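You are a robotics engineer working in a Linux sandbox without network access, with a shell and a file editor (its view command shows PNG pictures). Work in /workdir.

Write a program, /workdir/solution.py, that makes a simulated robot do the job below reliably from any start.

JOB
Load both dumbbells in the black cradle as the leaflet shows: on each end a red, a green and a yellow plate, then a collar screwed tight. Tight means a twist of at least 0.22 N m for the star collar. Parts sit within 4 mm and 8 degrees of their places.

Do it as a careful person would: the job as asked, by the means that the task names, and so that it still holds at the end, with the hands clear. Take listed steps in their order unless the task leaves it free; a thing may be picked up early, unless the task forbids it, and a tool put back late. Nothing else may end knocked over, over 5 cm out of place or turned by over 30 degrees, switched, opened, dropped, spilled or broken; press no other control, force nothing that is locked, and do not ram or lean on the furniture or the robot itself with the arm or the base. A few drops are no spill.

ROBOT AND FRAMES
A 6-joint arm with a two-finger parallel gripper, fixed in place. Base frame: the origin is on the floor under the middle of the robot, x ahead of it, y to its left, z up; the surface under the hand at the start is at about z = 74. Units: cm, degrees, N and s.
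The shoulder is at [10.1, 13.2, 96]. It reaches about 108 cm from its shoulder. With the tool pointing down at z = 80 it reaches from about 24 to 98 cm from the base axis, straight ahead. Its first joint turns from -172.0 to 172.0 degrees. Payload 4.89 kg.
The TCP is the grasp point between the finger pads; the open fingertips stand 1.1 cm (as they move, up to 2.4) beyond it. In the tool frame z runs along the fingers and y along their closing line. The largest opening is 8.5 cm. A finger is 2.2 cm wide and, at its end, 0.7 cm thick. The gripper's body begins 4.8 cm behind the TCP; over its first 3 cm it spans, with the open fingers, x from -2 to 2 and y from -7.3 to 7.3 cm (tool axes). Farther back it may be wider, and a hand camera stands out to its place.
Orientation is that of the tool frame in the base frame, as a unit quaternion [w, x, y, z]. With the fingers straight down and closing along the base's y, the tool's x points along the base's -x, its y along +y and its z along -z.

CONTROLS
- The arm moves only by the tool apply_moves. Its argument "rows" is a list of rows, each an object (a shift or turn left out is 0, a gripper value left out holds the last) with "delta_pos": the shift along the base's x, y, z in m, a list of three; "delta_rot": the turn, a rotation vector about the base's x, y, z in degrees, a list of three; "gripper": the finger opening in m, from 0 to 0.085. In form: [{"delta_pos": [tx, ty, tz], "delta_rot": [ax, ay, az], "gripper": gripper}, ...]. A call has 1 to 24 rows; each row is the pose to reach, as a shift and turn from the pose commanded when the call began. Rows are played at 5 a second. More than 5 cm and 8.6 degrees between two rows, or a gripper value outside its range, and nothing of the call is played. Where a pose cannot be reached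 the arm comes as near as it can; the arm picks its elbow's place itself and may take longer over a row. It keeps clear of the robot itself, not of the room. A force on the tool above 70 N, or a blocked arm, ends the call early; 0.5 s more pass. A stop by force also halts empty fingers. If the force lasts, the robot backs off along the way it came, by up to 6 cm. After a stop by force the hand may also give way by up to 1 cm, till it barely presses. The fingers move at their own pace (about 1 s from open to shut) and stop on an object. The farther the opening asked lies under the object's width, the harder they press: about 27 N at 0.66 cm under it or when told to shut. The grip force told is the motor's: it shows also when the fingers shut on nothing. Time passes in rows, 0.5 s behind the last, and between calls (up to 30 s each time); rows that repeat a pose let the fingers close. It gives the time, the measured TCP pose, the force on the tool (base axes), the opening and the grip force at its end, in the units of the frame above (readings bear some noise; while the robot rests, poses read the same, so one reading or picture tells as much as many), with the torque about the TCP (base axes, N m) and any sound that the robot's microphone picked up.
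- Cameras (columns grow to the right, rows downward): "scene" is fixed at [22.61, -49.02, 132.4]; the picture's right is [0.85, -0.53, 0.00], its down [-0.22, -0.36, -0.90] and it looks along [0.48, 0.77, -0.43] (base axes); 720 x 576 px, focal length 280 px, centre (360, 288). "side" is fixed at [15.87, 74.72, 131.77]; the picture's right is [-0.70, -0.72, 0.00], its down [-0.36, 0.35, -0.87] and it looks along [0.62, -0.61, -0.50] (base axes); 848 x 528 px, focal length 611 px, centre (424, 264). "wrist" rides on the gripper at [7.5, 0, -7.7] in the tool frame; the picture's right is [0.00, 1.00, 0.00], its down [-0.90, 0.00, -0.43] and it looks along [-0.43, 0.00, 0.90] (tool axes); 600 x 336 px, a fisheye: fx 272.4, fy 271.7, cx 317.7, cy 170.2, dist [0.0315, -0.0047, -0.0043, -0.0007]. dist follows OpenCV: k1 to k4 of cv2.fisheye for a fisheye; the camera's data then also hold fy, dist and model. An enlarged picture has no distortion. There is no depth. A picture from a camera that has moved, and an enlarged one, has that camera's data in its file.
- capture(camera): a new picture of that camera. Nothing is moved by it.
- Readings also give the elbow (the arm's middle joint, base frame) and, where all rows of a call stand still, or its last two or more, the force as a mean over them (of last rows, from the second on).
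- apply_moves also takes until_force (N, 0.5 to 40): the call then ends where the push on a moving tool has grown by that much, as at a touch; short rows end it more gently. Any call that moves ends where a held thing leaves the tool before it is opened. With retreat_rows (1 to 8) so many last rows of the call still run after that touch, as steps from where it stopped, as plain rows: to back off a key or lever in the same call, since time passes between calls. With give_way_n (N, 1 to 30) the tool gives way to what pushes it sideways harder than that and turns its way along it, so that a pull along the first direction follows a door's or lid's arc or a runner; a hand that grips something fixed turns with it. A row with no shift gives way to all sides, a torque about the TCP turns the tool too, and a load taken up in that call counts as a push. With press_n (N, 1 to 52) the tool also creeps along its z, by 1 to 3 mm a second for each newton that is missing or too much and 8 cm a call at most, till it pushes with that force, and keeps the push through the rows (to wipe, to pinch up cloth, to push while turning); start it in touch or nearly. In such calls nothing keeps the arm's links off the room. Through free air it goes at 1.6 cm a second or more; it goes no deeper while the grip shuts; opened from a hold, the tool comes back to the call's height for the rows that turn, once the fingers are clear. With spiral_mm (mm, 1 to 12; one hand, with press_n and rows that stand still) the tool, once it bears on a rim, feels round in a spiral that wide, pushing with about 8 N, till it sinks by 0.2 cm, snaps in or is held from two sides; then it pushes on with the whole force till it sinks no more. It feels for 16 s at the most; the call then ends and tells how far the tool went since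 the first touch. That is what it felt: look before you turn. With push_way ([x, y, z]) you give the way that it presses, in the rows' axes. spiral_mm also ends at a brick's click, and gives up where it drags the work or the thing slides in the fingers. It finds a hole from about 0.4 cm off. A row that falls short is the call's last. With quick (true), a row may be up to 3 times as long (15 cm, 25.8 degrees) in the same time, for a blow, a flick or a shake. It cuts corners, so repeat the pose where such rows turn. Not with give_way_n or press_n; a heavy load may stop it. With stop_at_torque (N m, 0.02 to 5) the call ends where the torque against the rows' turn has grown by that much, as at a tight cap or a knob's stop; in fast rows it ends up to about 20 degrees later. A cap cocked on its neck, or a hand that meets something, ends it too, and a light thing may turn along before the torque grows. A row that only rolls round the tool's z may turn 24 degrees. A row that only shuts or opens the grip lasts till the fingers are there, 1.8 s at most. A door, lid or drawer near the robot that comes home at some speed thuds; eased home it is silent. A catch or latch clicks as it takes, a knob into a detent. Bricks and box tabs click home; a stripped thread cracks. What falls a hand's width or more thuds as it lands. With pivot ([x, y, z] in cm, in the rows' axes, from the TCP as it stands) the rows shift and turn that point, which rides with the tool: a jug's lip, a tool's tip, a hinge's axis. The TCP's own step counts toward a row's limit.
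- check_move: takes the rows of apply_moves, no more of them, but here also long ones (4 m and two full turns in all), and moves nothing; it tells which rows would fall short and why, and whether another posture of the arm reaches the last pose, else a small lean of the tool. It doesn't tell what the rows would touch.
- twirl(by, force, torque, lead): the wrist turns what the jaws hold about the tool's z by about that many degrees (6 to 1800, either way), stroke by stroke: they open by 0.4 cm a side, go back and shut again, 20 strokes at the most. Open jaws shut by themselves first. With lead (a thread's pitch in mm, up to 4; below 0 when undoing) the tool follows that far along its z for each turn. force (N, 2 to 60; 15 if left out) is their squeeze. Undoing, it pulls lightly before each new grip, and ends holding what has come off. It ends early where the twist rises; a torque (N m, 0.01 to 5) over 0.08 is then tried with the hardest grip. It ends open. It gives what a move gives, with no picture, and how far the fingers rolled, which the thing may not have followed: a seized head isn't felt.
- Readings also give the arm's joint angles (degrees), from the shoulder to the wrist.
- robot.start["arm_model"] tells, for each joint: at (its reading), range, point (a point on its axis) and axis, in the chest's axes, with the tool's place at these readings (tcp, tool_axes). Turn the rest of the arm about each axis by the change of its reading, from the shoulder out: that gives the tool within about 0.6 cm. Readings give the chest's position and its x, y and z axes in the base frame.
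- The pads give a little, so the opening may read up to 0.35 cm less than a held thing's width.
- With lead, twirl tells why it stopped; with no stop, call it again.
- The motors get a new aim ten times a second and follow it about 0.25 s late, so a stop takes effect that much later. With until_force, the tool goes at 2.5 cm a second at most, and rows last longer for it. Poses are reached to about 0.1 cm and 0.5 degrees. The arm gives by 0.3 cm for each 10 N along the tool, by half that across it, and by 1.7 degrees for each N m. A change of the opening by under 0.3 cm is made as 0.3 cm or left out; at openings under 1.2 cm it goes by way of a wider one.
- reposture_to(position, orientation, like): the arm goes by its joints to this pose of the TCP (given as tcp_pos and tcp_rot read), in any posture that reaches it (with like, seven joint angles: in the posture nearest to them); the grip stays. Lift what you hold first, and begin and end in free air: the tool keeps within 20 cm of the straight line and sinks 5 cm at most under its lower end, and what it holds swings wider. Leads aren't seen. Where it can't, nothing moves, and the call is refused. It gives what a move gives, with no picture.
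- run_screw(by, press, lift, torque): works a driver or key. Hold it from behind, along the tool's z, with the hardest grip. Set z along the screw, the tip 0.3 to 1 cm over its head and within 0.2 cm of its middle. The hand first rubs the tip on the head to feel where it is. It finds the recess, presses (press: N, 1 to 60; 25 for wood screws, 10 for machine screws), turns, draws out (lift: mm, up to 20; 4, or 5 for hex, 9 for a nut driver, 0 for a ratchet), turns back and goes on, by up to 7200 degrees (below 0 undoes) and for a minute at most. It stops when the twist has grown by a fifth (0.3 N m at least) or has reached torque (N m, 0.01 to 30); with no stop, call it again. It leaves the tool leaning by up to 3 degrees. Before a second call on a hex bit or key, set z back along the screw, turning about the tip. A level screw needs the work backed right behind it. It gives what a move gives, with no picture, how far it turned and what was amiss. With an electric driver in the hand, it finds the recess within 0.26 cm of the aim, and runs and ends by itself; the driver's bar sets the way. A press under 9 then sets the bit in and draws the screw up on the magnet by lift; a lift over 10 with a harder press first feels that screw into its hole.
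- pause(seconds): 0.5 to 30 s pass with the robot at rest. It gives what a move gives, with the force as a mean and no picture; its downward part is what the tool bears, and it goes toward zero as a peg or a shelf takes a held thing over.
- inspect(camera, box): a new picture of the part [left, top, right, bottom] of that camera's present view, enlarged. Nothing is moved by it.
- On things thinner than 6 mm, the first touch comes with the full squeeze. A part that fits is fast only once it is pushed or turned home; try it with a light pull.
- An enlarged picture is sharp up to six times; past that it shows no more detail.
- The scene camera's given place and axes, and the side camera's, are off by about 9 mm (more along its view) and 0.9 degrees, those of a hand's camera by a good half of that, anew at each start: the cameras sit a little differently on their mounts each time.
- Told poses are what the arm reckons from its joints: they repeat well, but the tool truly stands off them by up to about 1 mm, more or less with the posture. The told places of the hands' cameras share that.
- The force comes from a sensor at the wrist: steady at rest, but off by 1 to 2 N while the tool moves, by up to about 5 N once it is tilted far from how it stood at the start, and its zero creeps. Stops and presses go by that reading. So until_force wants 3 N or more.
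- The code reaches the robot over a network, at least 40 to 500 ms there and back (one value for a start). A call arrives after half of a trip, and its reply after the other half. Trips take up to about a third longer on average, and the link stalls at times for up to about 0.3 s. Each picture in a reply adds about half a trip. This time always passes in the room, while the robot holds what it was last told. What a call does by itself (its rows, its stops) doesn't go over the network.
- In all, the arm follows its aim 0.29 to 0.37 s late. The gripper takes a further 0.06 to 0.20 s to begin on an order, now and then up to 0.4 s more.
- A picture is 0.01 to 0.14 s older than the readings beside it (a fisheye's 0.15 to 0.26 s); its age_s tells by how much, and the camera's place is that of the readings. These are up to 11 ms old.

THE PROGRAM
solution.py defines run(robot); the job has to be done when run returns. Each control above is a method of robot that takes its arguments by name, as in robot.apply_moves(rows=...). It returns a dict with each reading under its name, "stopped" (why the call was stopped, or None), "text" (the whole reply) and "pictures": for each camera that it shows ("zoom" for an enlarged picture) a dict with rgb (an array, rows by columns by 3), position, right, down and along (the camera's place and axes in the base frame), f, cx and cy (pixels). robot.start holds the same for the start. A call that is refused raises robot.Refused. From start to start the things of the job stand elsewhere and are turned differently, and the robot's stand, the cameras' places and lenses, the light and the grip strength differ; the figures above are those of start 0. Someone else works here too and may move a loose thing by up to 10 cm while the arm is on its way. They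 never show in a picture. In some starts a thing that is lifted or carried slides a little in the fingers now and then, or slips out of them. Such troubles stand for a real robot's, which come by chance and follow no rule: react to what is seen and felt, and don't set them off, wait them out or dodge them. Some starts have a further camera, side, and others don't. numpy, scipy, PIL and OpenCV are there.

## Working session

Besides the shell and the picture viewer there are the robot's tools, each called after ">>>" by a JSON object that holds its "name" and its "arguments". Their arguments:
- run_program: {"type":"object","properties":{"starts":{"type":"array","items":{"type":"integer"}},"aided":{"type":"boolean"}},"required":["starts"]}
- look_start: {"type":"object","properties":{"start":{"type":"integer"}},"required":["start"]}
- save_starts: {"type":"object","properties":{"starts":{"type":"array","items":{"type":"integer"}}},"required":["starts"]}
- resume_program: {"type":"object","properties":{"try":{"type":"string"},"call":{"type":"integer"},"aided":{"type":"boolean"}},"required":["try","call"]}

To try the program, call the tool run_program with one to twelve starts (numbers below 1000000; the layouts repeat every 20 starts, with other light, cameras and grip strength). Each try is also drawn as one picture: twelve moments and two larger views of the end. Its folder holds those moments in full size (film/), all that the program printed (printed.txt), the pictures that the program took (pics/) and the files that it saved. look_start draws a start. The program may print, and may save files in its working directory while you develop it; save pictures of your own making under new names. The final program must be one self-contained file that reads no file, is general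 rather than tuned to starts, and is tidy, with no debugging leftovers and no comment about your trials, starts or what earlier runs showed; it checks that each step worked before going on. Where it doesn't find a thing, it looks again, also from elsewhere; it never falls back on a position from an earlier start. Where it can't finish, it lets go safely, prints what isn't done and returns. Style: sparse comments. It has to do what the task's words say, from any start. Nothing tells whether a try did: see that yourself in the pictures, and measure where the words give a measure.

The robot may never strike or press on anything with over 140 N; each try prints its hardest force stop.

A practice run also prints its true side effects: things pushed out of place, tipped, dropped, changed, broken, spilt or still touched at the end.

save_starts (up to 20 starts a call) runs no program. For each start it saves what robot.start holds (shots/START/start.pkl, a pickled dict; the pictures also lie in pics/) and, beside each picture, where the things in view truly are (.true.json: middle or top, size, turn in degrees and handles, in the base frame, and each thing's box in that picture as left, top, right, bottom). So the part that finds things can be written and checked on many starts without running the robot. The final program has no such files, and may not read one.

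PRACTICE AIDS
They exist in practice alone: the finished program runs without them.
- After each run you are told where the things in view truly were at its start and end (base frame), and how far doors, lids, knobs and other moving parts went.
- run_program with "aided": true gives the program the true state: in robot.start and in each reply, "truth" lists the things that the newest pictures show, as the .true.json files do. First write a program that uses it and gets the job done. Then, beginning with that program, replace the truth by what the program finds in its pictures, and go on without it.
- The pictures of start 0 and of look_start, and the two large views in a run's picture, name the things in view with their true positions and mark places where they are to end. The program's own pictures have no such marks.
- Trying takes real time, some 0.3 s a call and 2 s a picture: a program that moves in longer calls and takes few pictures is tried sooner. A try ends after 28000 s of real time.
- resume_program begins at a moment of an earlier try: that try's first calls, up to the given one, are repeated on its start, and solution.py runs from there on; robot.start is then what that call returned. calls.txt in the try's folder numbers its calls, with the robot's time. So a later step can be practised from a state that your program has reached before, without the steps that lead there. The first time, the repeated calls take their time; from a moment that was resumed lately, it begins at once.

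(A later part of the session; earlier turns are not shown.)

View /workdir/runs/028_start70/film.png

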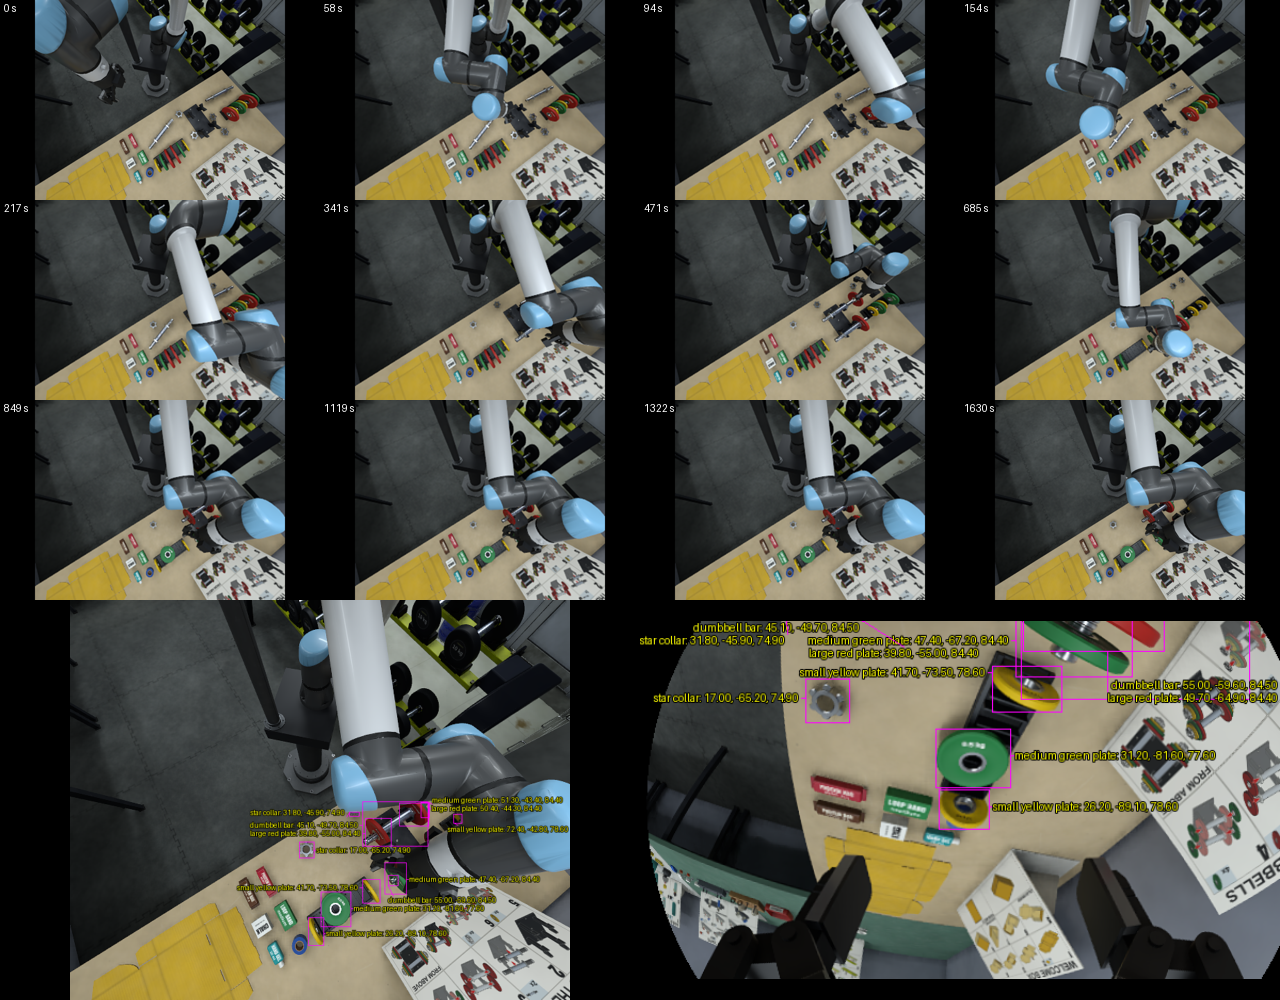

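```bash
cd /workdir && wc -l src/*.py && cat src/a_base.py src/e_arm.py
```

```text
   94 src/a_base.py
   98 src/b_view.py
  175 src/c_fit.py
  253 src/d_find.py
  254 src/e_arm.py
  164 src/f_room.py
  238 src/g_bench.py
  667 src/h_job.py
   11 src/z_run.py
 1954 total
"""Loads two dumbbells in their cradle: bars, red, green and yellow plates, then the collars.

Lengths are in cm, angles in degrees. All work is done in the bench frame: its origin is on the
table top under the middle of the cradle, x points away from the robot and y runs along the bars.
"""
from collections import Counter
from contextlib import suppress
from dataclasses import dataclass
from itertools import product

import cv2
import numpy as np
from scipy import ndimage, stats
from scipy.spatial import ConvexHull
from scipy.spatial.transform import Rotation

X, Y, Z = np.eye(3)
DOWN, FLAT = np.diag([-1.0, 1.0, -1.0]), np.array([X, Z, -Y]).T
TABLE_GUESS = 74.0
CAMERA_AT = np.array([7.5, 0.0, -7.7])
CAMERA_TILT, MAST_HEADING = 25.5, -103.0
WIDE_ZOOM, PLATE_ZOOM, COLLAR_ZOOM = [190, 0, 446, 230], [198, 76, 438, 336], [208, 116, 428, 336]
HOME = np.array([-18.0, 0.0, 32.0])
SAFE_Z, COLLAR_LEAN, STIFFNESS = 23.0, 55.0, 55.0

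BAR_X, AXIS_Z = 7.0, 10.5
BAR_HALF, FLANGE_D, BAR_LYING_Z = 13.1, 6.8, 2.1
BAR_WIDTHS, COLLAR_WIDTHS = (2.3, 3.1), (4.8, 6.1)
RACK_X, RACK_Y, RACK_FLOOR = 7.5, (19.5, 41.5), 0.6
WORK_Y, OVERHANG_MARGIN = 43.0, 1.1
COLLAR_H, COLLAR_TIPS, COLLAR_SEAT, CLEAR = 1.8, 5.75, 11.5, 15.0
PITCH, TIGHT = 0.6, 0.22


@dataclass(frozen=True)
class Plate:
    """seat and release are distances from a bar's middle; tips is how near the fingertips come to the centre."""
    colour: str
    radius: float
    thick: float
    seat: float
    release: float
    tips: float

    @property
    def widths(self):
        return self.thick - 0.4, self.thick + 0.3


RED = Plate('red', 5.75, 1.4, 7.5, 7.5, 2.8)
GREEN = Plate('green', 4.95, 1.3, 8.85, 11.0, 2.4)
YELLOW = Plate('yellow', 3.95, 1.1, 10.05, 11.9, 1.8)
PLATES = (RED, GREEN, YELLOW)
ENDS = [(x, side) for side in (1, -1) for x in (BAR_X, -BAR_X)]


class Trouble(Exception):
    """A step did not work out."""


def vec(*values):
    return np.array(values, float)


def unit(v):
    return v / (np.linalg.norm(v) + 1e-12)


def rot(axis, degrees):
    return Rotation.from_rotvec(unit(np.asarray(axis, float)) * degrees, degrees=True).as_matrix()


def turn_between(a, b):
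    return Rotation.from_matrix(b @ a.T).as_rotvec(degrees=True)


def wrap(angle, period):
    return (angle + period / 2) % period - period / 2


class Frame:
    def __init__(self, origin=(0, 0, TABLE_GUESS), yaw=0.0):
        self.origin, self.yaw, self.R = np.array(origin, float), yaw, rot(Z, yaw)

    def local(self, p):
        return (np.asarray(p, float) - self.origin) @ self.R

    def world(self, p):
        return np.asarray(p, float) @ self.R.T + self.origin

    def moved(self, shift, yaw=0.0):
        return Frame(self.world(shift), self.yaw + yaw)


# ---------------------------------------------------------------- arm

SHORT = 'the arm fell short'


def fingertip(opening):
    """How far the fingertips stand beyond the TCP."""
    return 2.4 - 5.7 * (1 - np.sqrt(1 - ((opening / 2 - 0.62) / 5.7) ** 2))


def hand(yaw, lean=0.0, roll=0.0):
    """Tool axes: fingers down, leaning so that the camera rises (lean) or sideways (roll)."""
    return rot(Z, yaw) @ rot(Y, lean) @ rot(X, roll) @ DOWN


def split_yaw(R):
    _, _, z, w = Rotation.from_matrix(R @ DOWN).as_quat()
    yaw = wrap(np.degrees(2 * np.arctan2(z, w)), 360)
    return yaw, Rotation.from_matrix(rot(Z, -yaw) @ R @ DOWN).as_rotvec()


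def off_seam(R):
    """R, turned a little if its yaw is so near half a turn that the wrist might unwind the wrong way."""
    yaw = split_yaw(R)[0]
    return rot(Z, np.clip(yaw, -176, 176) - yaw) @ R


def blend(a, b, t):
    """Orientation between a and b that never winds the wrist through its back."""
    (yaw_a, swing_a), (yaw_b, swing_b) = split_yaw(a), split_yaw(b)
    swing = Rotation.from_rotvec(swing_a + t * (swing_b - swing_a)).as_matrix()
    return rot(Z, yaw_a + t * (yaw_b - yaw_a)) @ swing @ DOWN


class Kinematics:
    def __init__(self, start):
        model = start['arm_model']
        self.used = [i for i, axis in enumerate(model['axis']) if np.any(axis)]
        chest = np.array(start['chest axes'], float).T
        origin = np.array(start['chest position'], float)
        self.zero = np.array(model['at'])[self.used]
        self.low, self.high = np.array(model['range'])[self.used].T + [[3], [-3]]
        self.points = np.array(model['point'])[self.used] @ chest.T + origin
        self.axes = np.array([unit(chest @ model['axis'][i]) for i in self.used])
        self.tcp, self.tool = chest @ model['tcp'] + origin, chest @ np.array(model['tool_axes']).T

    def forward(self, q):
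        turns = Rotation.from_rotvec(self.axes * (q - self.zero)[:, None], degrees=True).as_matrix()
        R, t, points, axes = np.eye(3), np.zeros(3), [], []
        for turn, point, axis in zip(turns, self.points, self.axes):
            points.append(R @ point + t)
            axes.append(R @ axis)
            R, t = R @ turn, t + R @ (point - turn @ point)
        return R @ self.tcp + t, R @ self.tool, np.array(points), np.array(axes)

    def inverse(self, p, R, q):
        last = np.inf
        for count in range(40):
            tcp, tool, points, axes = self.forward(q)
            error = np.r_[p - tcp, 30 * np.radians(turn_between(tool, R))]
            size = np.linalg.norm(error)
            if size < 0.05:
                return q
            if count > 8 and size > 0.97 * last:
                break
            J, last = np.r_[np.cross(axes, tcp - points).T, 30 * axes.T], size
            step = np.degrees(np.linalg.solve(J.T @ J + 0.5 * np.eye(len(q)), J.T @ error))
            q = np.clip(q + step * min(1, 25 / abs(step).max()), self.low, self.high)
        return None

    def posture(self, p, R, q=None):
        """Joint angles for a pose in the base frame, or None where it is out of easy reach; q is a guess."""
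        if q is None:
            q, swing = self.zero.copy(), np.degrees(np.arctan2(p[1], p[0]) - np.arctan2(self.tcp[1], self.tcp[0]))
            q[0] += swing
            q[-1] += swing - split_yaw(R)[0] + split_yaw(self.tool)[0]
        q = self.inverse(p, R, q)
        return q if q is not None and q[0] > MAST_HEADING and q[2] < 148 and 15 < q[4] < 165 else None


class Arm:
    """Moves the tool in the bench frame. p and R are the pose aimed at, at and axes the measured one."""

    def __init__(self, robot):
        self.robot, self.frame, self.eye, self.fault = robot, Frame(), np.zeros(6), None
        self.kinematics = Kinematics(robot.start)
        self.read(robot.start)
        self.sync()

    def read(self, reply):
        self.reply = reply
        w, x, y, z = reply['tcp_rot']
        self.at = self.frame.local(reply['tcp_pos'])
        self.axes = self.frame.R.T @ Rotation.from_quat([x, y, z, w]).as_matrix()
        self.force = np.array(reply.get('mean force', reply['wrist_force'])) @ self.frame.R
        self.torque = np.array(reply['ft_torque']) @ self.frame.R
        self.opening = reply['gripper_width']

    def sync(self):
        self.p, self.R = self.at.copy(), self.axes.copy()

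    def use_frame(self, frame):
        self.frame = frame
        self.read(self.reply)
        self.sync()

    def joints(self, p, R, guess=None):
        return self.kinematics.posture(self.frame.world(p), self.frame.R @ R, guess)

    def row(self, p, R, opening=None):
        row = {'delta_pos': (self.frame.R @ (p - self.p) / 100).tolist(),
               'delta_rot': (self.frame.R @ turn_between(self.R, R)).tolist()}
        return row if opening is None else {**row, 'gripper': opening / 100}

    def play(self, poses, **options):
        """Plays (p, R, opening) poses; tells whether all of them ran, and keeps why not in fault."""
        for first in range(0, len(poses), 24):
            chunk = poses[first:first + 24]
            try:
                self.read(self.robot.apply_moves(rows=[self.row(*pose) for pose in chunk], **options))
                short = any(key.startswith('out of reach') for key in self.reply)
                self.fault = self.reply['stopped'] or (SHORT if short else None)
            except self.robot.Refused as refusal:
                self.fault = f'a move was refused: {refusal}'
            if self.fault:
                self.sync()
                return False
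            self.p, self.R = chunk[-1][:2]
        return True

    def line(self, start, end, opening=None, step=4.0):
        """Rows from one (p, R) to another, easing in and out."""
        (p0, R0), (p1, R1) = start, end
        turn = sum(np.linalg.norm(turn_between(blend(R0, R1, t), blend(R0, R1, t + 0.25)))
                   for t in (0, 0.25, 0.5, 0.75))
        length = max(np.linalg.norm(p1 - p0) / step, turn / 7.5)
        count = int(np.ceil(length + (1.5 if length > 1.5 else 1e-6)))
        speed = np.minimum(np.minimum(np.arange(count) + 1, count - np.arange(count)) / 2, 1)
        return [(p0 + t * (p1 - p0), blend(R0, R1, t), opening) for t in np.cumsum(speed) / speed.sum()]

    def move(self, p=None, R=None, opening=None, step=4.0, rest=0, **options):
        end = self.p if p is None else np.array(p, float), self.R if R is None else R
        poses = self.line((self.p, self.R), end, opening, step)
        return self.play(poses + poses[-1:] * rest, **options)

    def go(self, p=None, R=None, opening=None, step=4.0, rest=1):
        """A move through free air."""
        if not self.move(p, R, opening, step, rest):
            raise Trouble(self.fault)
        self.sync()

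    def inward(self, p):
        return unit((self.frame.local(self.kinematics.points[0]) - p) * (1, 1, 0))

    def overhead(self, p, R, height=SAFE_Z):
        """The point above p, drawn in toward the robot as far as reach demands."""
        for pull in range(0, 13, 2):
            point = vec(*p[:2], max(height, p[2])) + pull * self.inward(p)
            if self.joints(point, R) is not None:
                return point
        return vec(*p[:2], max(height, p[2]))

    def can_follow(self, stops):
        """Whether the arm can go from one (p, R) to the next without stretching out more than at the ends."""
        q, elbows = None, []
        for a, b in zip(stops, stops[1:]):
            for p, R, _ in self.line(a, b)[::2]:
                q = self.joints(p, R, q)
                if q is None:
                    return False
                elbows.append(q[2])
        return min(elbows) >= min(25, elbows[0] - 3, elbows[-1] - 3)

    def route(self, start, end):
        """Stops between two (p, R): by way of points nearer to the robot, or of an upright hand, where need be."""
        (p0, R0), (p1, R1) = start, end
        for upright in (False, True):
            for pull in (0, 7, 14, 21):
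                a, b = p0 + pull * self.inward(p0), p1 + pull * self.inward(p1)
                middle = [(a, hand(split_yaw(R0)[0])), (b, hand(split_yaw(R1)[0]))] * upright
                stops = [(a, R0)] * (pull > 0) + middle + [(b, R1)] * (pull > 0) + [end]
                if self.can_follow([start, *stops]):
                    return stops
        return [end]

    def can_go(self, path, R):
        """Whether the robot's own check passes the way from here to a point overhead, and on along a path."""
        stops = [(self.overhead(self.p, self.R), self.R)]
        stops += self.route(stops[0], (path[0], R))
        poses = [pose for a, b in zip(stops, stops[1:]) for pose in self.line(a, b)]
        poses = poses[::len(poses) // 18 + 1] + [(p, R) for p in path]
        return 'would fall short' not in self.robot.check_move(rows=[self.row(*pose) for pose in poses])

    def cross(self, p, R, opening=None, step=4.0, rest=0):
        stops = self.route((self.p, self.R), (p, R))
        for stop in stops:
            self.go(*stop, opening, step, rest if stop is stops[-1] else 0)

    def rise(self, height=SAFE_Z):
        if self.p[2] < height - 1:
            self.go(self.overhead(self.p, self.R, height), rest=0)

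    def travel(self, p, R, opening=None, height=SAFE_Z, rest=1):
        """Up, across and down to a pose."""
        self.rise(height)
        if p[2] < height - 1:
            self.cross(self.overhead(p, R, height), R, opening)
            self.go(p, R, opening, rest=rest)
        else:
            self.cross(p, R, opening, rest=rest)

    def unwind(self):
        """Goes by the joints, well above everything, to the usual posture."""
        with suppress(Trouble):
            self.rise(32)
        p, R, like = self.frame.world(HOME), self.frame.R @ DOWN, np.zeros(len(self.reply['joint angles']))
        q = self.kinematics.posture(p, R)
        like[self.kinematics.used] = self.kinematics.zero if q is None else q
        quaternion = np.roll(Rotation.from_matrix(R).as_quat(), 1)
        with suppress(self.robot.Refused):
            self.read(self.robot.reposture_to(position=p.tolist(), orientation=quaternion.tolist(), like=like.tolist()))
        self.sync()

    def grip(self, opening):
        self.play([(self.p, self.R, opening)] * 4)

    def press(self, p, limit, step):
        """Moves toward p till something pushes back with about the limit; gives that push."""
        start, R, way, free = self.p, self.R, unit(p - self.p), self.force.copy()
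        push, touched = 0.0, False
        for _ in range(20):
            left = (p - self.p) @ way
            if push > 0.7 * limit or left < 0.02:
                break
            if touched or push > 0.3 * limit:
                touched = False
                if not self.move(self.p + way * min(left, (limit - push) / STIFFNESS + 0.02), rest=2):
                    raise Trouble(self.fault)
            elif not self.move(p, step=step, rest=2, until_force=limit):
                if 'as was asked' not in self.fault:
                    raise Trouble(self.fault)
                self.p, self.R, touched = start + way * ((self.at - start) @ way), R, True
            push = float((free - self.force) @ way)
        return push

    def view(self, box=None):
        """A new wrist picture, whole or enlarged."""
        if box is None:
            picture = self.robot.capture(camera='wrist')['pictures']['wrist']
        else:
            picture = self.robot.inspect(camera='wrist', box=box)['pictures']['zoom']
        return View(picture, self.frame, self.eye, placed(finger_parts(self.opening), self.at, self.axes))
```

```bash
cd /workdir && cat src/f_room.py src/g_bench.py
```

```text
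# ---------------------------------------------------------------- room for the hand

def hand_balls(opening):
    """Balls (x, y, z, radius) that cover the gripper and its camera, in the tool frame."""
    w, tip = opening / 2, fingertip(opening)
    half = [(x, w + 0.35, z, 0.5) for x in (-0.7, 0.7) for z in tip - np.arange(0.4, 3.8, 0.8)]
    half += [(x, y, z, r) for x in (-0.7, 0.7) for y, z, r in (
        (w + 1.0, tip - 4.2, 1.0), (w + 2.0, tip - 5.3, 1.2), (4.2 + 0.35 * w, -5.4, 1.7), (4.6 + 0.25 * w, -8, 1.8))]
    body = [(0, 0, z, 4.5) for z in (-9.5, -13, -16.5, -20)] + [(8.2, 0, -9.2, 3), (5, 0, -12, 2.5), (-5, 0, -10, 2)]
    return np.array(half + [(x, -y, z, r) for x, y, z, r in half] + body)


def wrist_balls(arm, q):
    """Balls that cover the wrist joints and the forearm, in the bench frame."""
    tcp, tool, points, axes = arm.kinematics.forward(q)
    last = tcp - 24.2 * tool[:, 2]
    middle = last + axes[4] * ((points[3] - last) @ axes[4])
    first = middle + axes[3] * (((points[0] - middle) @ axes[3]))
    elbow = points[2] + axes[3] * ((first - points[2]) @ axes[3])
    links = ((tcp - 20 * tool[:, 2], last), (last, middle), (middle, first), (first, (first + elbow) / 2))
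    centres = np.concatenate([np.linspace(a, b + 1.5 * unit(b - a), 5) for a, b in links])
    return np.c_[arm.frame.local(centres), np.full(len(centres), 4.7)]


def rim_balls(radius, centre, axes):
    return np.c_[lathe([(0, radius - 0.5)], 20) @ axes.T + centre, np.full(20, 0.5)]


def swept(balls, path):
    steps = [p for a, b in zip(path, path[1:]) for p in np.linspace(a, b, int(np.linalg.norm(b - a) / 1.5) + 2)]
    return np.concatenate([balls + (*p, 0) for p in steps or path])


class Room:
    """Convex obstacles, and how far the arm keeps from them. The fingers may come down to the table."""

    def __init__(self, arm, parts, table):
        self.arm = arm
        self.table, *self.hulls = [np.unique(ConvexHull(part).equations.round(4), axis=0) for part in (table, *parts)]

    def gap(self, balls):
        def nearest(balls, hull):
            return ((balls[:, :3] @ hull[:, :3].T + hull[:, 3]).max(1) - balls[:, 3]).min(initial=np.inf)

        return min(nearest(balls[balls[:, 3] > 1.1], self.table), *(nearest(balls, hull) for hull in self.hulls))

    def hand_gap(self, path, R, opening, least_ball=0.0):
        balls = hand_balls(opening)
        balls = balls[balls[:, 3] > least_ball]
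        return self.gap(swept(np.c_[balls[:, :3] @ R.T, balls[:, 3]], path))

    def clearance(self, path, R, opening, least_ball=0.0):
        """Least gap along a path of TCP positions; minus infinity where the arm can't follow it."""
        gap = self.hand_gap(path, R, opening, least_ball)
        for p in path:
            q = self.arm.joints(p, R)
            if q is None:
                return -np.inf
            gap = min(gap, self.gap(wrist_balls(self.arm, q)))
        return gap


@dataclass
class Grasp:
    """The tool's pose, the part's centre in the tool frame, the opening, and the point to come from."""
    p: np.ndarray
    R: np.ndarray
    hold: np.ndarray
    opening: float
    near: np.ndarray


def best_grasp(room, centre, options, enough=1.5, shift=None, load=None):
    """The roomiest of the options (R, hold, opening, way back, cost), and its gap less its cost.

    With a shift, the hand also has to go that way before it leaves. A load's balls leave with the hand."""
    best, worth = None, -np.inf
    for R, hold, opening, way, cost in sorted(options, key=lambda option: option[-1]):
        if worth >= enough - cost:
            break
        R = off_seam(R)
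        p = centre - R @ hold
        if room.hand_gap([p], R, opening) > max(0.15, worth + cost):
            near = p + 9 * way
            path = [room.arm.overhead(near, R), near, p] + ([] if shift is None else [p + shift, near + shift])
            gap = room.clearance(path, R, opening)
            if load is not None:
                gap = min(gap, room.gap(swept(load, [3 * way, 9 * way, path[0] - p])))
            if gap > 0.15 and min(gap, enough) - cost > worth and room.arm.can_go(path, R):
                best, worth = Grasp(p, R, hold, opening, near), min(gap, enough) - cost
    return best, worth


def collar_grasp(room, centre, options, enough=1.5):
    return best_grasp(room, centre, options, enough, load=rim_balls(COLLAR_TIPS / 2, centre, FLAT))


def bar_options(yaw):
    for turn in (90, -90):
        for roll in (0, 8, -8, 16, -16):
            for opening in (5.5, 4.2):
                sink = (opening / 2 + 0.7) * np.sin(np.radians(abs(roll)))
                hold = vec(0, 0, fingertip(2.8) - (BAR_LYING_Z - 0.5 - sink))
                yield hand(wrap(yaw + turn, 360), 0, roll), hold, opening, Z, abs(roll) / 40 + (5.5 - opening) / 8


def collar_hold(lean):
    """Centre of a collar in the tool frame, when a finger's low corner just clears the table."""
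    R = hand(0, lean)
    corner = vec(-1.1 if lean >= 0 else 1.1, 0, fingertip(COLLAR_TIPS))
    aside = 1.1 * (1 - abs(lean) / 45) * (-1 if lean >= 0 else 1)
    return corner + vec(aside, 0, COLLAR_H / 2 - 0.3) @ R


def collar_options(yaw, leans, turns, openings, prefer=0.0):
    for lean, turn, opening in product(leans, turns, openings):
        heading = wrap(yaw + turn, 360)
        cost = abs(heading - prefer) / 900 + (abs(lean) - abs(leans[0])) / 300 + (openings[0] - opening)
        R = hand(heading, lean)
        for way in (Z, -R[:, 2])[:1 + (abs(lean) > 20)]:
            yield R, collar_hold(lean), opening, way, cost + 0.1 * (way is not Z) + 0.3 * (turn % 30 > 0)


def mounting_options(yaw, prefer=0.0):
    return collar_options(yaw, [COLLAR_LEAN], range(30, 360, 60), [7.0], prefer)


def moving_options(yaw):
    return collar_options(yaw, (0, 15, -15, 30, -28, 45, 55), range(0, 360, 15), (7.0, 6.6))


def bore_options(thick):
    """Ways to set the shut fingertips, by their lower corner, into the bore of a lying part."""
    for yaw, lean, roll in product(range(-165, 166, 15), (25, 40, 55, -25, 12, -12, 0), (0, 12, -12)):
        R = hand(yaw, lean, roll)
        hold = vec(-np.clip(lean / 25, -1.1, 1.1), 0, fingertip(0)) + (0.6 - thick / 2) * Z @ R
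        for way in (Z, -R[:, 2])[:1 + (abs(lean) > 20)]:
            yield R, hold, 0, way, (abs(lean - 30) + abs(roll)) / 150


def plate_hold(plate, tilt, shallow=0.0):
    """Centre of a plate in the tool frame, when it hangs under the middle of the pads of a tilted hand."""
    return 0.9 * Z + rot(Y, tilt) @ Z * (plate.tips + 1.5 + shallow)


def pinch_options(plate, axes):
    """Ways to take a plate by its faces, however it stands."""
    for flip, angle in product((0, 180), range(0, 360, 10)):
        R = axes @ rot(Z, flip) @ rot(Y, angle)
        for skew, shallow in product((25, 40, 0, -30), (0, 0.5, 1)) if R[2, 2] < 0.1 else ():
            cost = abs(skew - 25) / 120 + shallow / 3 + abs(split_yaw(R)[0]) / 900 + (1 + R[2, 2]) / 3
            yield R, plate_hold(plate, skew, shallow), plate.thick + 1.6, -R[:, 2], cost


def wall_options(plate, axes):
    """Ways to take a lying plate with one finger in its bore and the other outside its rim."""
    up = axes[:, 1] * np.sign(axes[2, 1])
    slant = Rotation.align_vectors([up], [Z])[0].as_matrix()
    depth = fingertip(plate.radius - 0.8) - plate.thick / 2 + 0.25
    for yaw, side in product(range(-150, 151, 15), (-1, 1)) if up[2] > 0.75 else ():
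        hold = vec(0, side * (plate.radius + 0.85) / 2, depth)
        yield slant @ hand(yaw), hold, plate.radius + 0.15, up, abs(yaw) / 400


# ---------------------------------------------------------------- what stands where

def look_pose(target, distance, yaw, tilt):
    R = hand(yaw, CAMERA_TILT - 11 - tilt)
    return target + distance * rot(Z, yaw) @ rot(Y, -tilt) @ Z - R @ CAMERA_AT, R


def distinct(spotted, apart):
    """The best of (score, position, ...) items that lie close together, best first."""
    kept = []
    for item in sorted(spotted, key=lambda item: -item[0]):
        if all(np.linalg.norm(item[1] - other[1]) > apart for other in kept):
            kept.append(item)
    return kept


class Bench:
    """Looks at the bench and keeps track of the parts."""
    PLACES = [(-3, -30), (10, 0), (-14, 0), (-3, 30), (-16, 30), (-16, -30), (16, -30), (0, -14), (0, 14), (16, 30)]

    def __init__(self, arm):
        self.arm, self.wood, self.leaflet, self.edge, self.free = arm, None, None, None, None
        self.lying_bars, self.lying_collars, self.racked, self.doubted, self.strays = [], [], [], [], []
        self.cradled, self.loaded, self.collared = {}, {end: {} for end in ENDS}, []

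    def look(self, target, distance, yaw=0, tilt=15, box=None):
        for more, share in product(range(0, 41, 8), (1, 0.6, 0.3)):
            p, R = look_pose(vec(*target), distance, yaw * share, tilt + more)
            if self.arm.joints(p, R) is not None:
                self.arm.travel(p, R, 8.5, min(SAFE_Z, p[2]), rest=2)
                return self.arm.view(box)
        raise Trouble('a place is out of sight')

    def rebase(self, views, shift, yaw):
        self.arm.use_frame(self.arm.frame.moved(shift, yaw))
        for view in views:
            view.rebase(shift, yaw)
            view.mount(self.arm.eye)

    def refine(self, views, reaches):
        shift, yaw, self.arm.eye, found = calibrate(views, self.arm.eye, reaches)
        self.rebase(views, shift, yaw)
        note('calibrated', self.arm.frame.origin, self.arm.frame.yaw, self.arm.eye, found)  #dbg
        if found < 0.6:
            raise Trouble('the cradle was not made out')

    def locate(self, pictures):
        """Sets the bench frame and the camera's mounting, and takes stock."""
        arm = self.arm
        score, frame = find_bench(pictures)
        if score < 0.004:
            raise Trouble('the cradle and its racks were not seen')
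        arm.use_frame(frame)
        views = [self.look((0, 0, 0), 45, box=WIDE_ZOOM)]
        x, y, z, yaw = rough_cradle(views[0])[1]
        self.rebase(views, (x, y, z), yaw)
        for yaw, tilt in ((90, 40), (70, 10), (0, 45), (-70, 10), (-90, 40)):
            views.append(self.look((0, 0, 5), 33, yaw, tilt, WIDE_ZOOM))
        self.refine(views, (36, 28, 20, 14, 9, 6, 4, 3, 2))
        wide = []
        for x, y in self.PLACES[:4]:
            wide.append(self.look((x, y, 0), 39))
            if y == 0:
                views.append(arm.view(WIDE_ZOOM))
        self.refine(views + wide, (5, 4, 3, 2, 2))
        self.wood = table_warmth(wide[2])
        self.edge = find_table_edge(wide[2], self.wood)
        score, foot, yaw = find_leaflet(wide[1], self.wood)
        self.leaflet = (foot, yaw) if score > 0.5 else (vec(15, 0, 0), 0)
        note('edge, leaflet', self.edge, self.leaflet)  #dbg
        self.survey(wide)

    def look_round(self):
        """Wrist pictures from high over the table, to either side and ahead."""
        arm, pictures = self.arm, []
        arm.use_frame(Frame())
        arm.eye = np.zeros(6)
        for yaw in (-30, 30, 0):
            arm.travel(rot(Z, yaw) @ vec(58, 0, 40), hand(yaw), 8.5, rest=2)
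            pictures.append(arm.robot.capture(camera='wrist')['pictures']['wrist'])
        return pictures

    def survey(self, views=()):
        """Takes stock of all parts, looking from more places while some are missing."""
        for x in (BAR_X, -BAR_X):
            if x not in self.cradled:
                self.check_bar(x)
        for side in (1, -1) if len(self.cradled) == 2 else ():
            self.check_stacks(side)
        views = list(views) or [self.look((x, y, 0), 39) for x, y in self.PLACES[:4]]
        self.check_racks({-1: views[0], 1: views[3]})
        self.strays, bars, collars, examined = [], [], [], []
        want_bars, want_collars = 2 - len(self.cradled), 4 - len(self.collared)
        for k, (x, y) in enumerate(self.PLACES):
            if k >= len(views):
                views.append(self.look((x, y, 0), 39))
            collars = distinct(collars + spot_collars(views[k], self.wood), 4)[:want_collars]
            bars = distinct(bars + spot_bars(views[k], self.wood), 10)[:want_bars] if want_bars else []
            if k >= 3:
                self.find_strays(views, examined)
                sure = sum(score > 0.45 for score, _, _ in collars)
                if len(bars) == want_bars and sure == want_collars and not any(map(self.missing, PLATES)):
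                    break
        self.lying_bars = [(p, yaw) for _, p, yaw in bars]
        self.lying_collars = [p for _, p, _ in collars]
        self.free = np.max([Plan(view, self.wood, 0).table for view in views], 0)
        note('racks', [(a.colour[0], p[1]) for a, p in self.racked])  #dbg
        note('stock', bars, collars)  #dbg

    def check_racks(self, views):
        """Notes the plates in the slots; one that is hidden now is kept till a close look finds it gone."""
        seen = [(plate, p) for side, plate in product(views, PLATES) for _, p in spot_plates(views[side], plate, side)]
        hidden = [(plate, p) for plate, p in self.racked if all(abs(p[1] - other[1]) > 1.5 for _, other in seen)]
        self.racked = [(plate, p) for plate, p in seen + hidden
                       if all(np.linalg.norm(p - place) > 1.5 for place in self.doubted)]
        self.doubted = []

    def plates(self):
        """Every plate that is accounted for, as (plate, centre, axes)."""
        loaded = [(plate, vec(x, side * out, AXIS_Z - 0.1)) for (x, side), stack in self.loaded.items()
                  for plate, out in stack.items()]
        return [(plate, p, np.eye(3)) for plate, p in loaded + self.racked] + self.strays

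    def missing(self, plate):
        return sum(kind == plate for kind, _, _ in self.plates()) < len(ENDS)

    def plate_parts(self, kinds=PLATES):
        return [plate_part(plate, 24) @ axes.T + p for plate, p, axes in self.plates() if plate in kinds]

    def fixtures(self, bars):
        racks = [box((RACK_X, side * 30.5, 1.5), (8, 26.6, 3)) for side in (-1, 1)]
        return cradle_parts() + racks + [part for x in bars for part in placed(bar_parts(), (x, 0, AXIS_Z))]

    def find_strays(self, views, examined):
        for plate in filter(self.missing, PLATES):
            for _, place in distinct(spot_strays(views, plate, self.plate_parts([plate])), 5)[:3]:
                note('stray?', plate, _, place)  #dbg
                if self.missing(plate) and all(np.linalg.norm(place - p) > 3 for p in examined):
                    examined.append(place)
                    self.examine(plate, place)

    def examine(self, plate, place):
        """Looks at a place from three sides, and notes the plate that lies, leans or stands there."""
        views = []
        for yaw, tilt in ((70, 38), (0, 10), (-70, 38)):
            with suppress(Trouble):
                views.append(self.look((*place[:2], 3), 36, yaw, tilt, WIDE_ZOOM))
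        if len(views) < 2:
            return
        cover = self.plate_parts() + self.fixtures(self.cradled)
        p, axes = pose_stray(views, plate, place, self.plate_parts([plate]), cover)
        p, axes, found = fit_plate(views, plate, p, axes, [1, 1, 1, 8, 8], (12, 8, 5, 3, 2), self.plate_parts([plate]))
        note('examined', plate, p, axes[:, 1], found)  #dbg
        if found > 0.4 and p[1] > -WORK_Y:
            self.strays.append((plate, p, axes))

    def table(self):
        x, slope = self.edge
        return np.array([(front, y, z) for y in (-90, 90) for front in (x + slope * y, 60) for z in (-3.5, 0)])

    def room(self, without=None, finished=False, more=()):
        """The obstacles of now or of the time when the collars go on, but for the thing at one place."""
        def other(p):
            return without is None or np.linalg.norm(p - without) > 1

        foot, yaw = self.leaflet
        board = np.array([(x, y, z) for x, z in ((0, 0), (13.5, 27), (20, 0)) for y in (-22, 22)])
        parts = self.fixtures((BAR_X, -BAR_X) if finished else self.cradled) + placed([board], foot, rot(Z, yaw))
        parts += [box((0, -WORK_Y - 17, 2.5), (46, 30, 5)), *more]
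        parts += [collar_part() @ FLAT + p for p in self.lying_collars if other(p)]
        for x, side in ENDS if finished else self.collared:
            parts.append(collar_part() + (x, side * COLLAR_SEAT, AXIS_Z))
        if finished:
            parts += [plate_part(plate, 16) + (x, side * plate.seat, AXIS_Z) for x, side in ENDS for plate in PLATES]
        else:
            parts += [plate_part(plate, 16) @ axes.T + p for plate, p, axes in self.plates() if other(p)]
            parts += [part for p, yaw in self.lying_bars if other(p) for part in placed(bar_parts(), p, rot(Z, yaw))]
        return Room(self.arm, parts, self.table())

    def free_spots(self):
        """Bare places on the front of the table, the roomiest first."""
        room = ndimage.distance_transform_edt(self.free > 0.5) * Plan.cell
        spots = [(min(room[i, j], 7.5) - 0.02 * abs(y) - 0.1 * abs(x + 16), vec(x, y, COLLAR_H / 2))
                 for i, x in list(enumerate(Plan.xs))[::4] for j, y in list(enumerate(Plan.ys))[::4]
                 if x < 0 and abs(y) < 40 and room[i, j] > 4.5
                 and all(np.hypot(x - p[0], y - p[1]) > 9 for p in self.lying_collars)]
        return [p for _, p in distinct(spots, 3)]

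    def refind_collar(self, k):
        """Looks for collar k round its last place; gives its position and yaw."""
        old, others = self.lying_collars[k], self.lying_collars[:k] + self.lying_collars[k + 1:]
        for yaw in (0, 60 * np.sign(old[1])):
            seen = spot_collars(self.look(old, 30, -yaw, 8 + abs(yaw) / 4), self.wood)
            note('collar', seen)  #dbg
            seen = [(found - np.linalg.norm(p - old) / 100, p, yaw) for found, p, yaw in seen
                    if np.linalg.norm(p - old) < 14 and all(np.linalg.norm(p - other) > 3 for other in others)]
            if seen:
                _, self.lying_collars[k], yaw = distinct(seen, 3)[0]
                return self.lying_collars[k], yaw
        raise Trouble('a collar is not where it was')

    def refind_bar(self):
        """Looks for the next bar round its last place; gives its position and yaw."""
        old, yaw = self.lying_bars[0]
        view = self.look(old, 30, wrap(yaw, 180))
        for _, p, yaw in distinct(spot_bars(view, self.wood), 10):
            if np.linalg.norm(p - old) < 14:
                p, yaw, found = fit_lying(view, self.wood, bar_shine(), p, yaw, (7, 5, 3, 2, 2))
                note('bar', p, yaw, found)  #dbg
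                if found > 0.5:
                    self.lying_bars[0] = p, yaw
                    return p, yaw
        raise Trouble('a bar is not where it was')

    def check_bar(self, x):
        """Notes whether a bar lies in the cradle at x, and how far along it lies off its place."""
        view, best = self.look((x, 0, AXIS_Z), 22, tilt=8), 0.45
        self.cradled.pop(x, None)
        for y in (0, 0.8, -0.8, 1.6, -1.6, 2.4, -2.4):
            p, yaw, found = fit_lying(view, self.wood, bar_shine(), vec(x, y, AXIS_Z), 0, (7, 5, 3, 2), cradle_parts())
            if found > best and abs(p[0] - x) < 0.6 and abs(yaw) < 3:
                best, self.cradled[x] = found, p[1]
            note('cradled', x, p, yaw, found)  #dbg

    def check_stacks(self, side):
        """Notes which plates sit on the bars' ends of one side, and how far out."""
        view = self.look((0, side * 9.5, AXIS_Z), 30, tilt=12, box=WIDE_ZOOM)
        for x in (BAR_X, -BAR_X):
            before, self.loaded[x, side] = self.loaded[x, side], {}
            for plate in PLATES:
                p = spot_on_bar(view, plate, x, side)
                p, _, found = fit_plate([view], plate, p, np.eye(3), [0.3, 0.5, 0.1, 2, 2], (8, 5, 3, 2))
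                note('stack', x, side, plate.colour, p, found)  #dbg
                if found < (0.35 if plate in before else 0.55):
                    break
                self.loaded[x, side][plate] = side * p[1]
```

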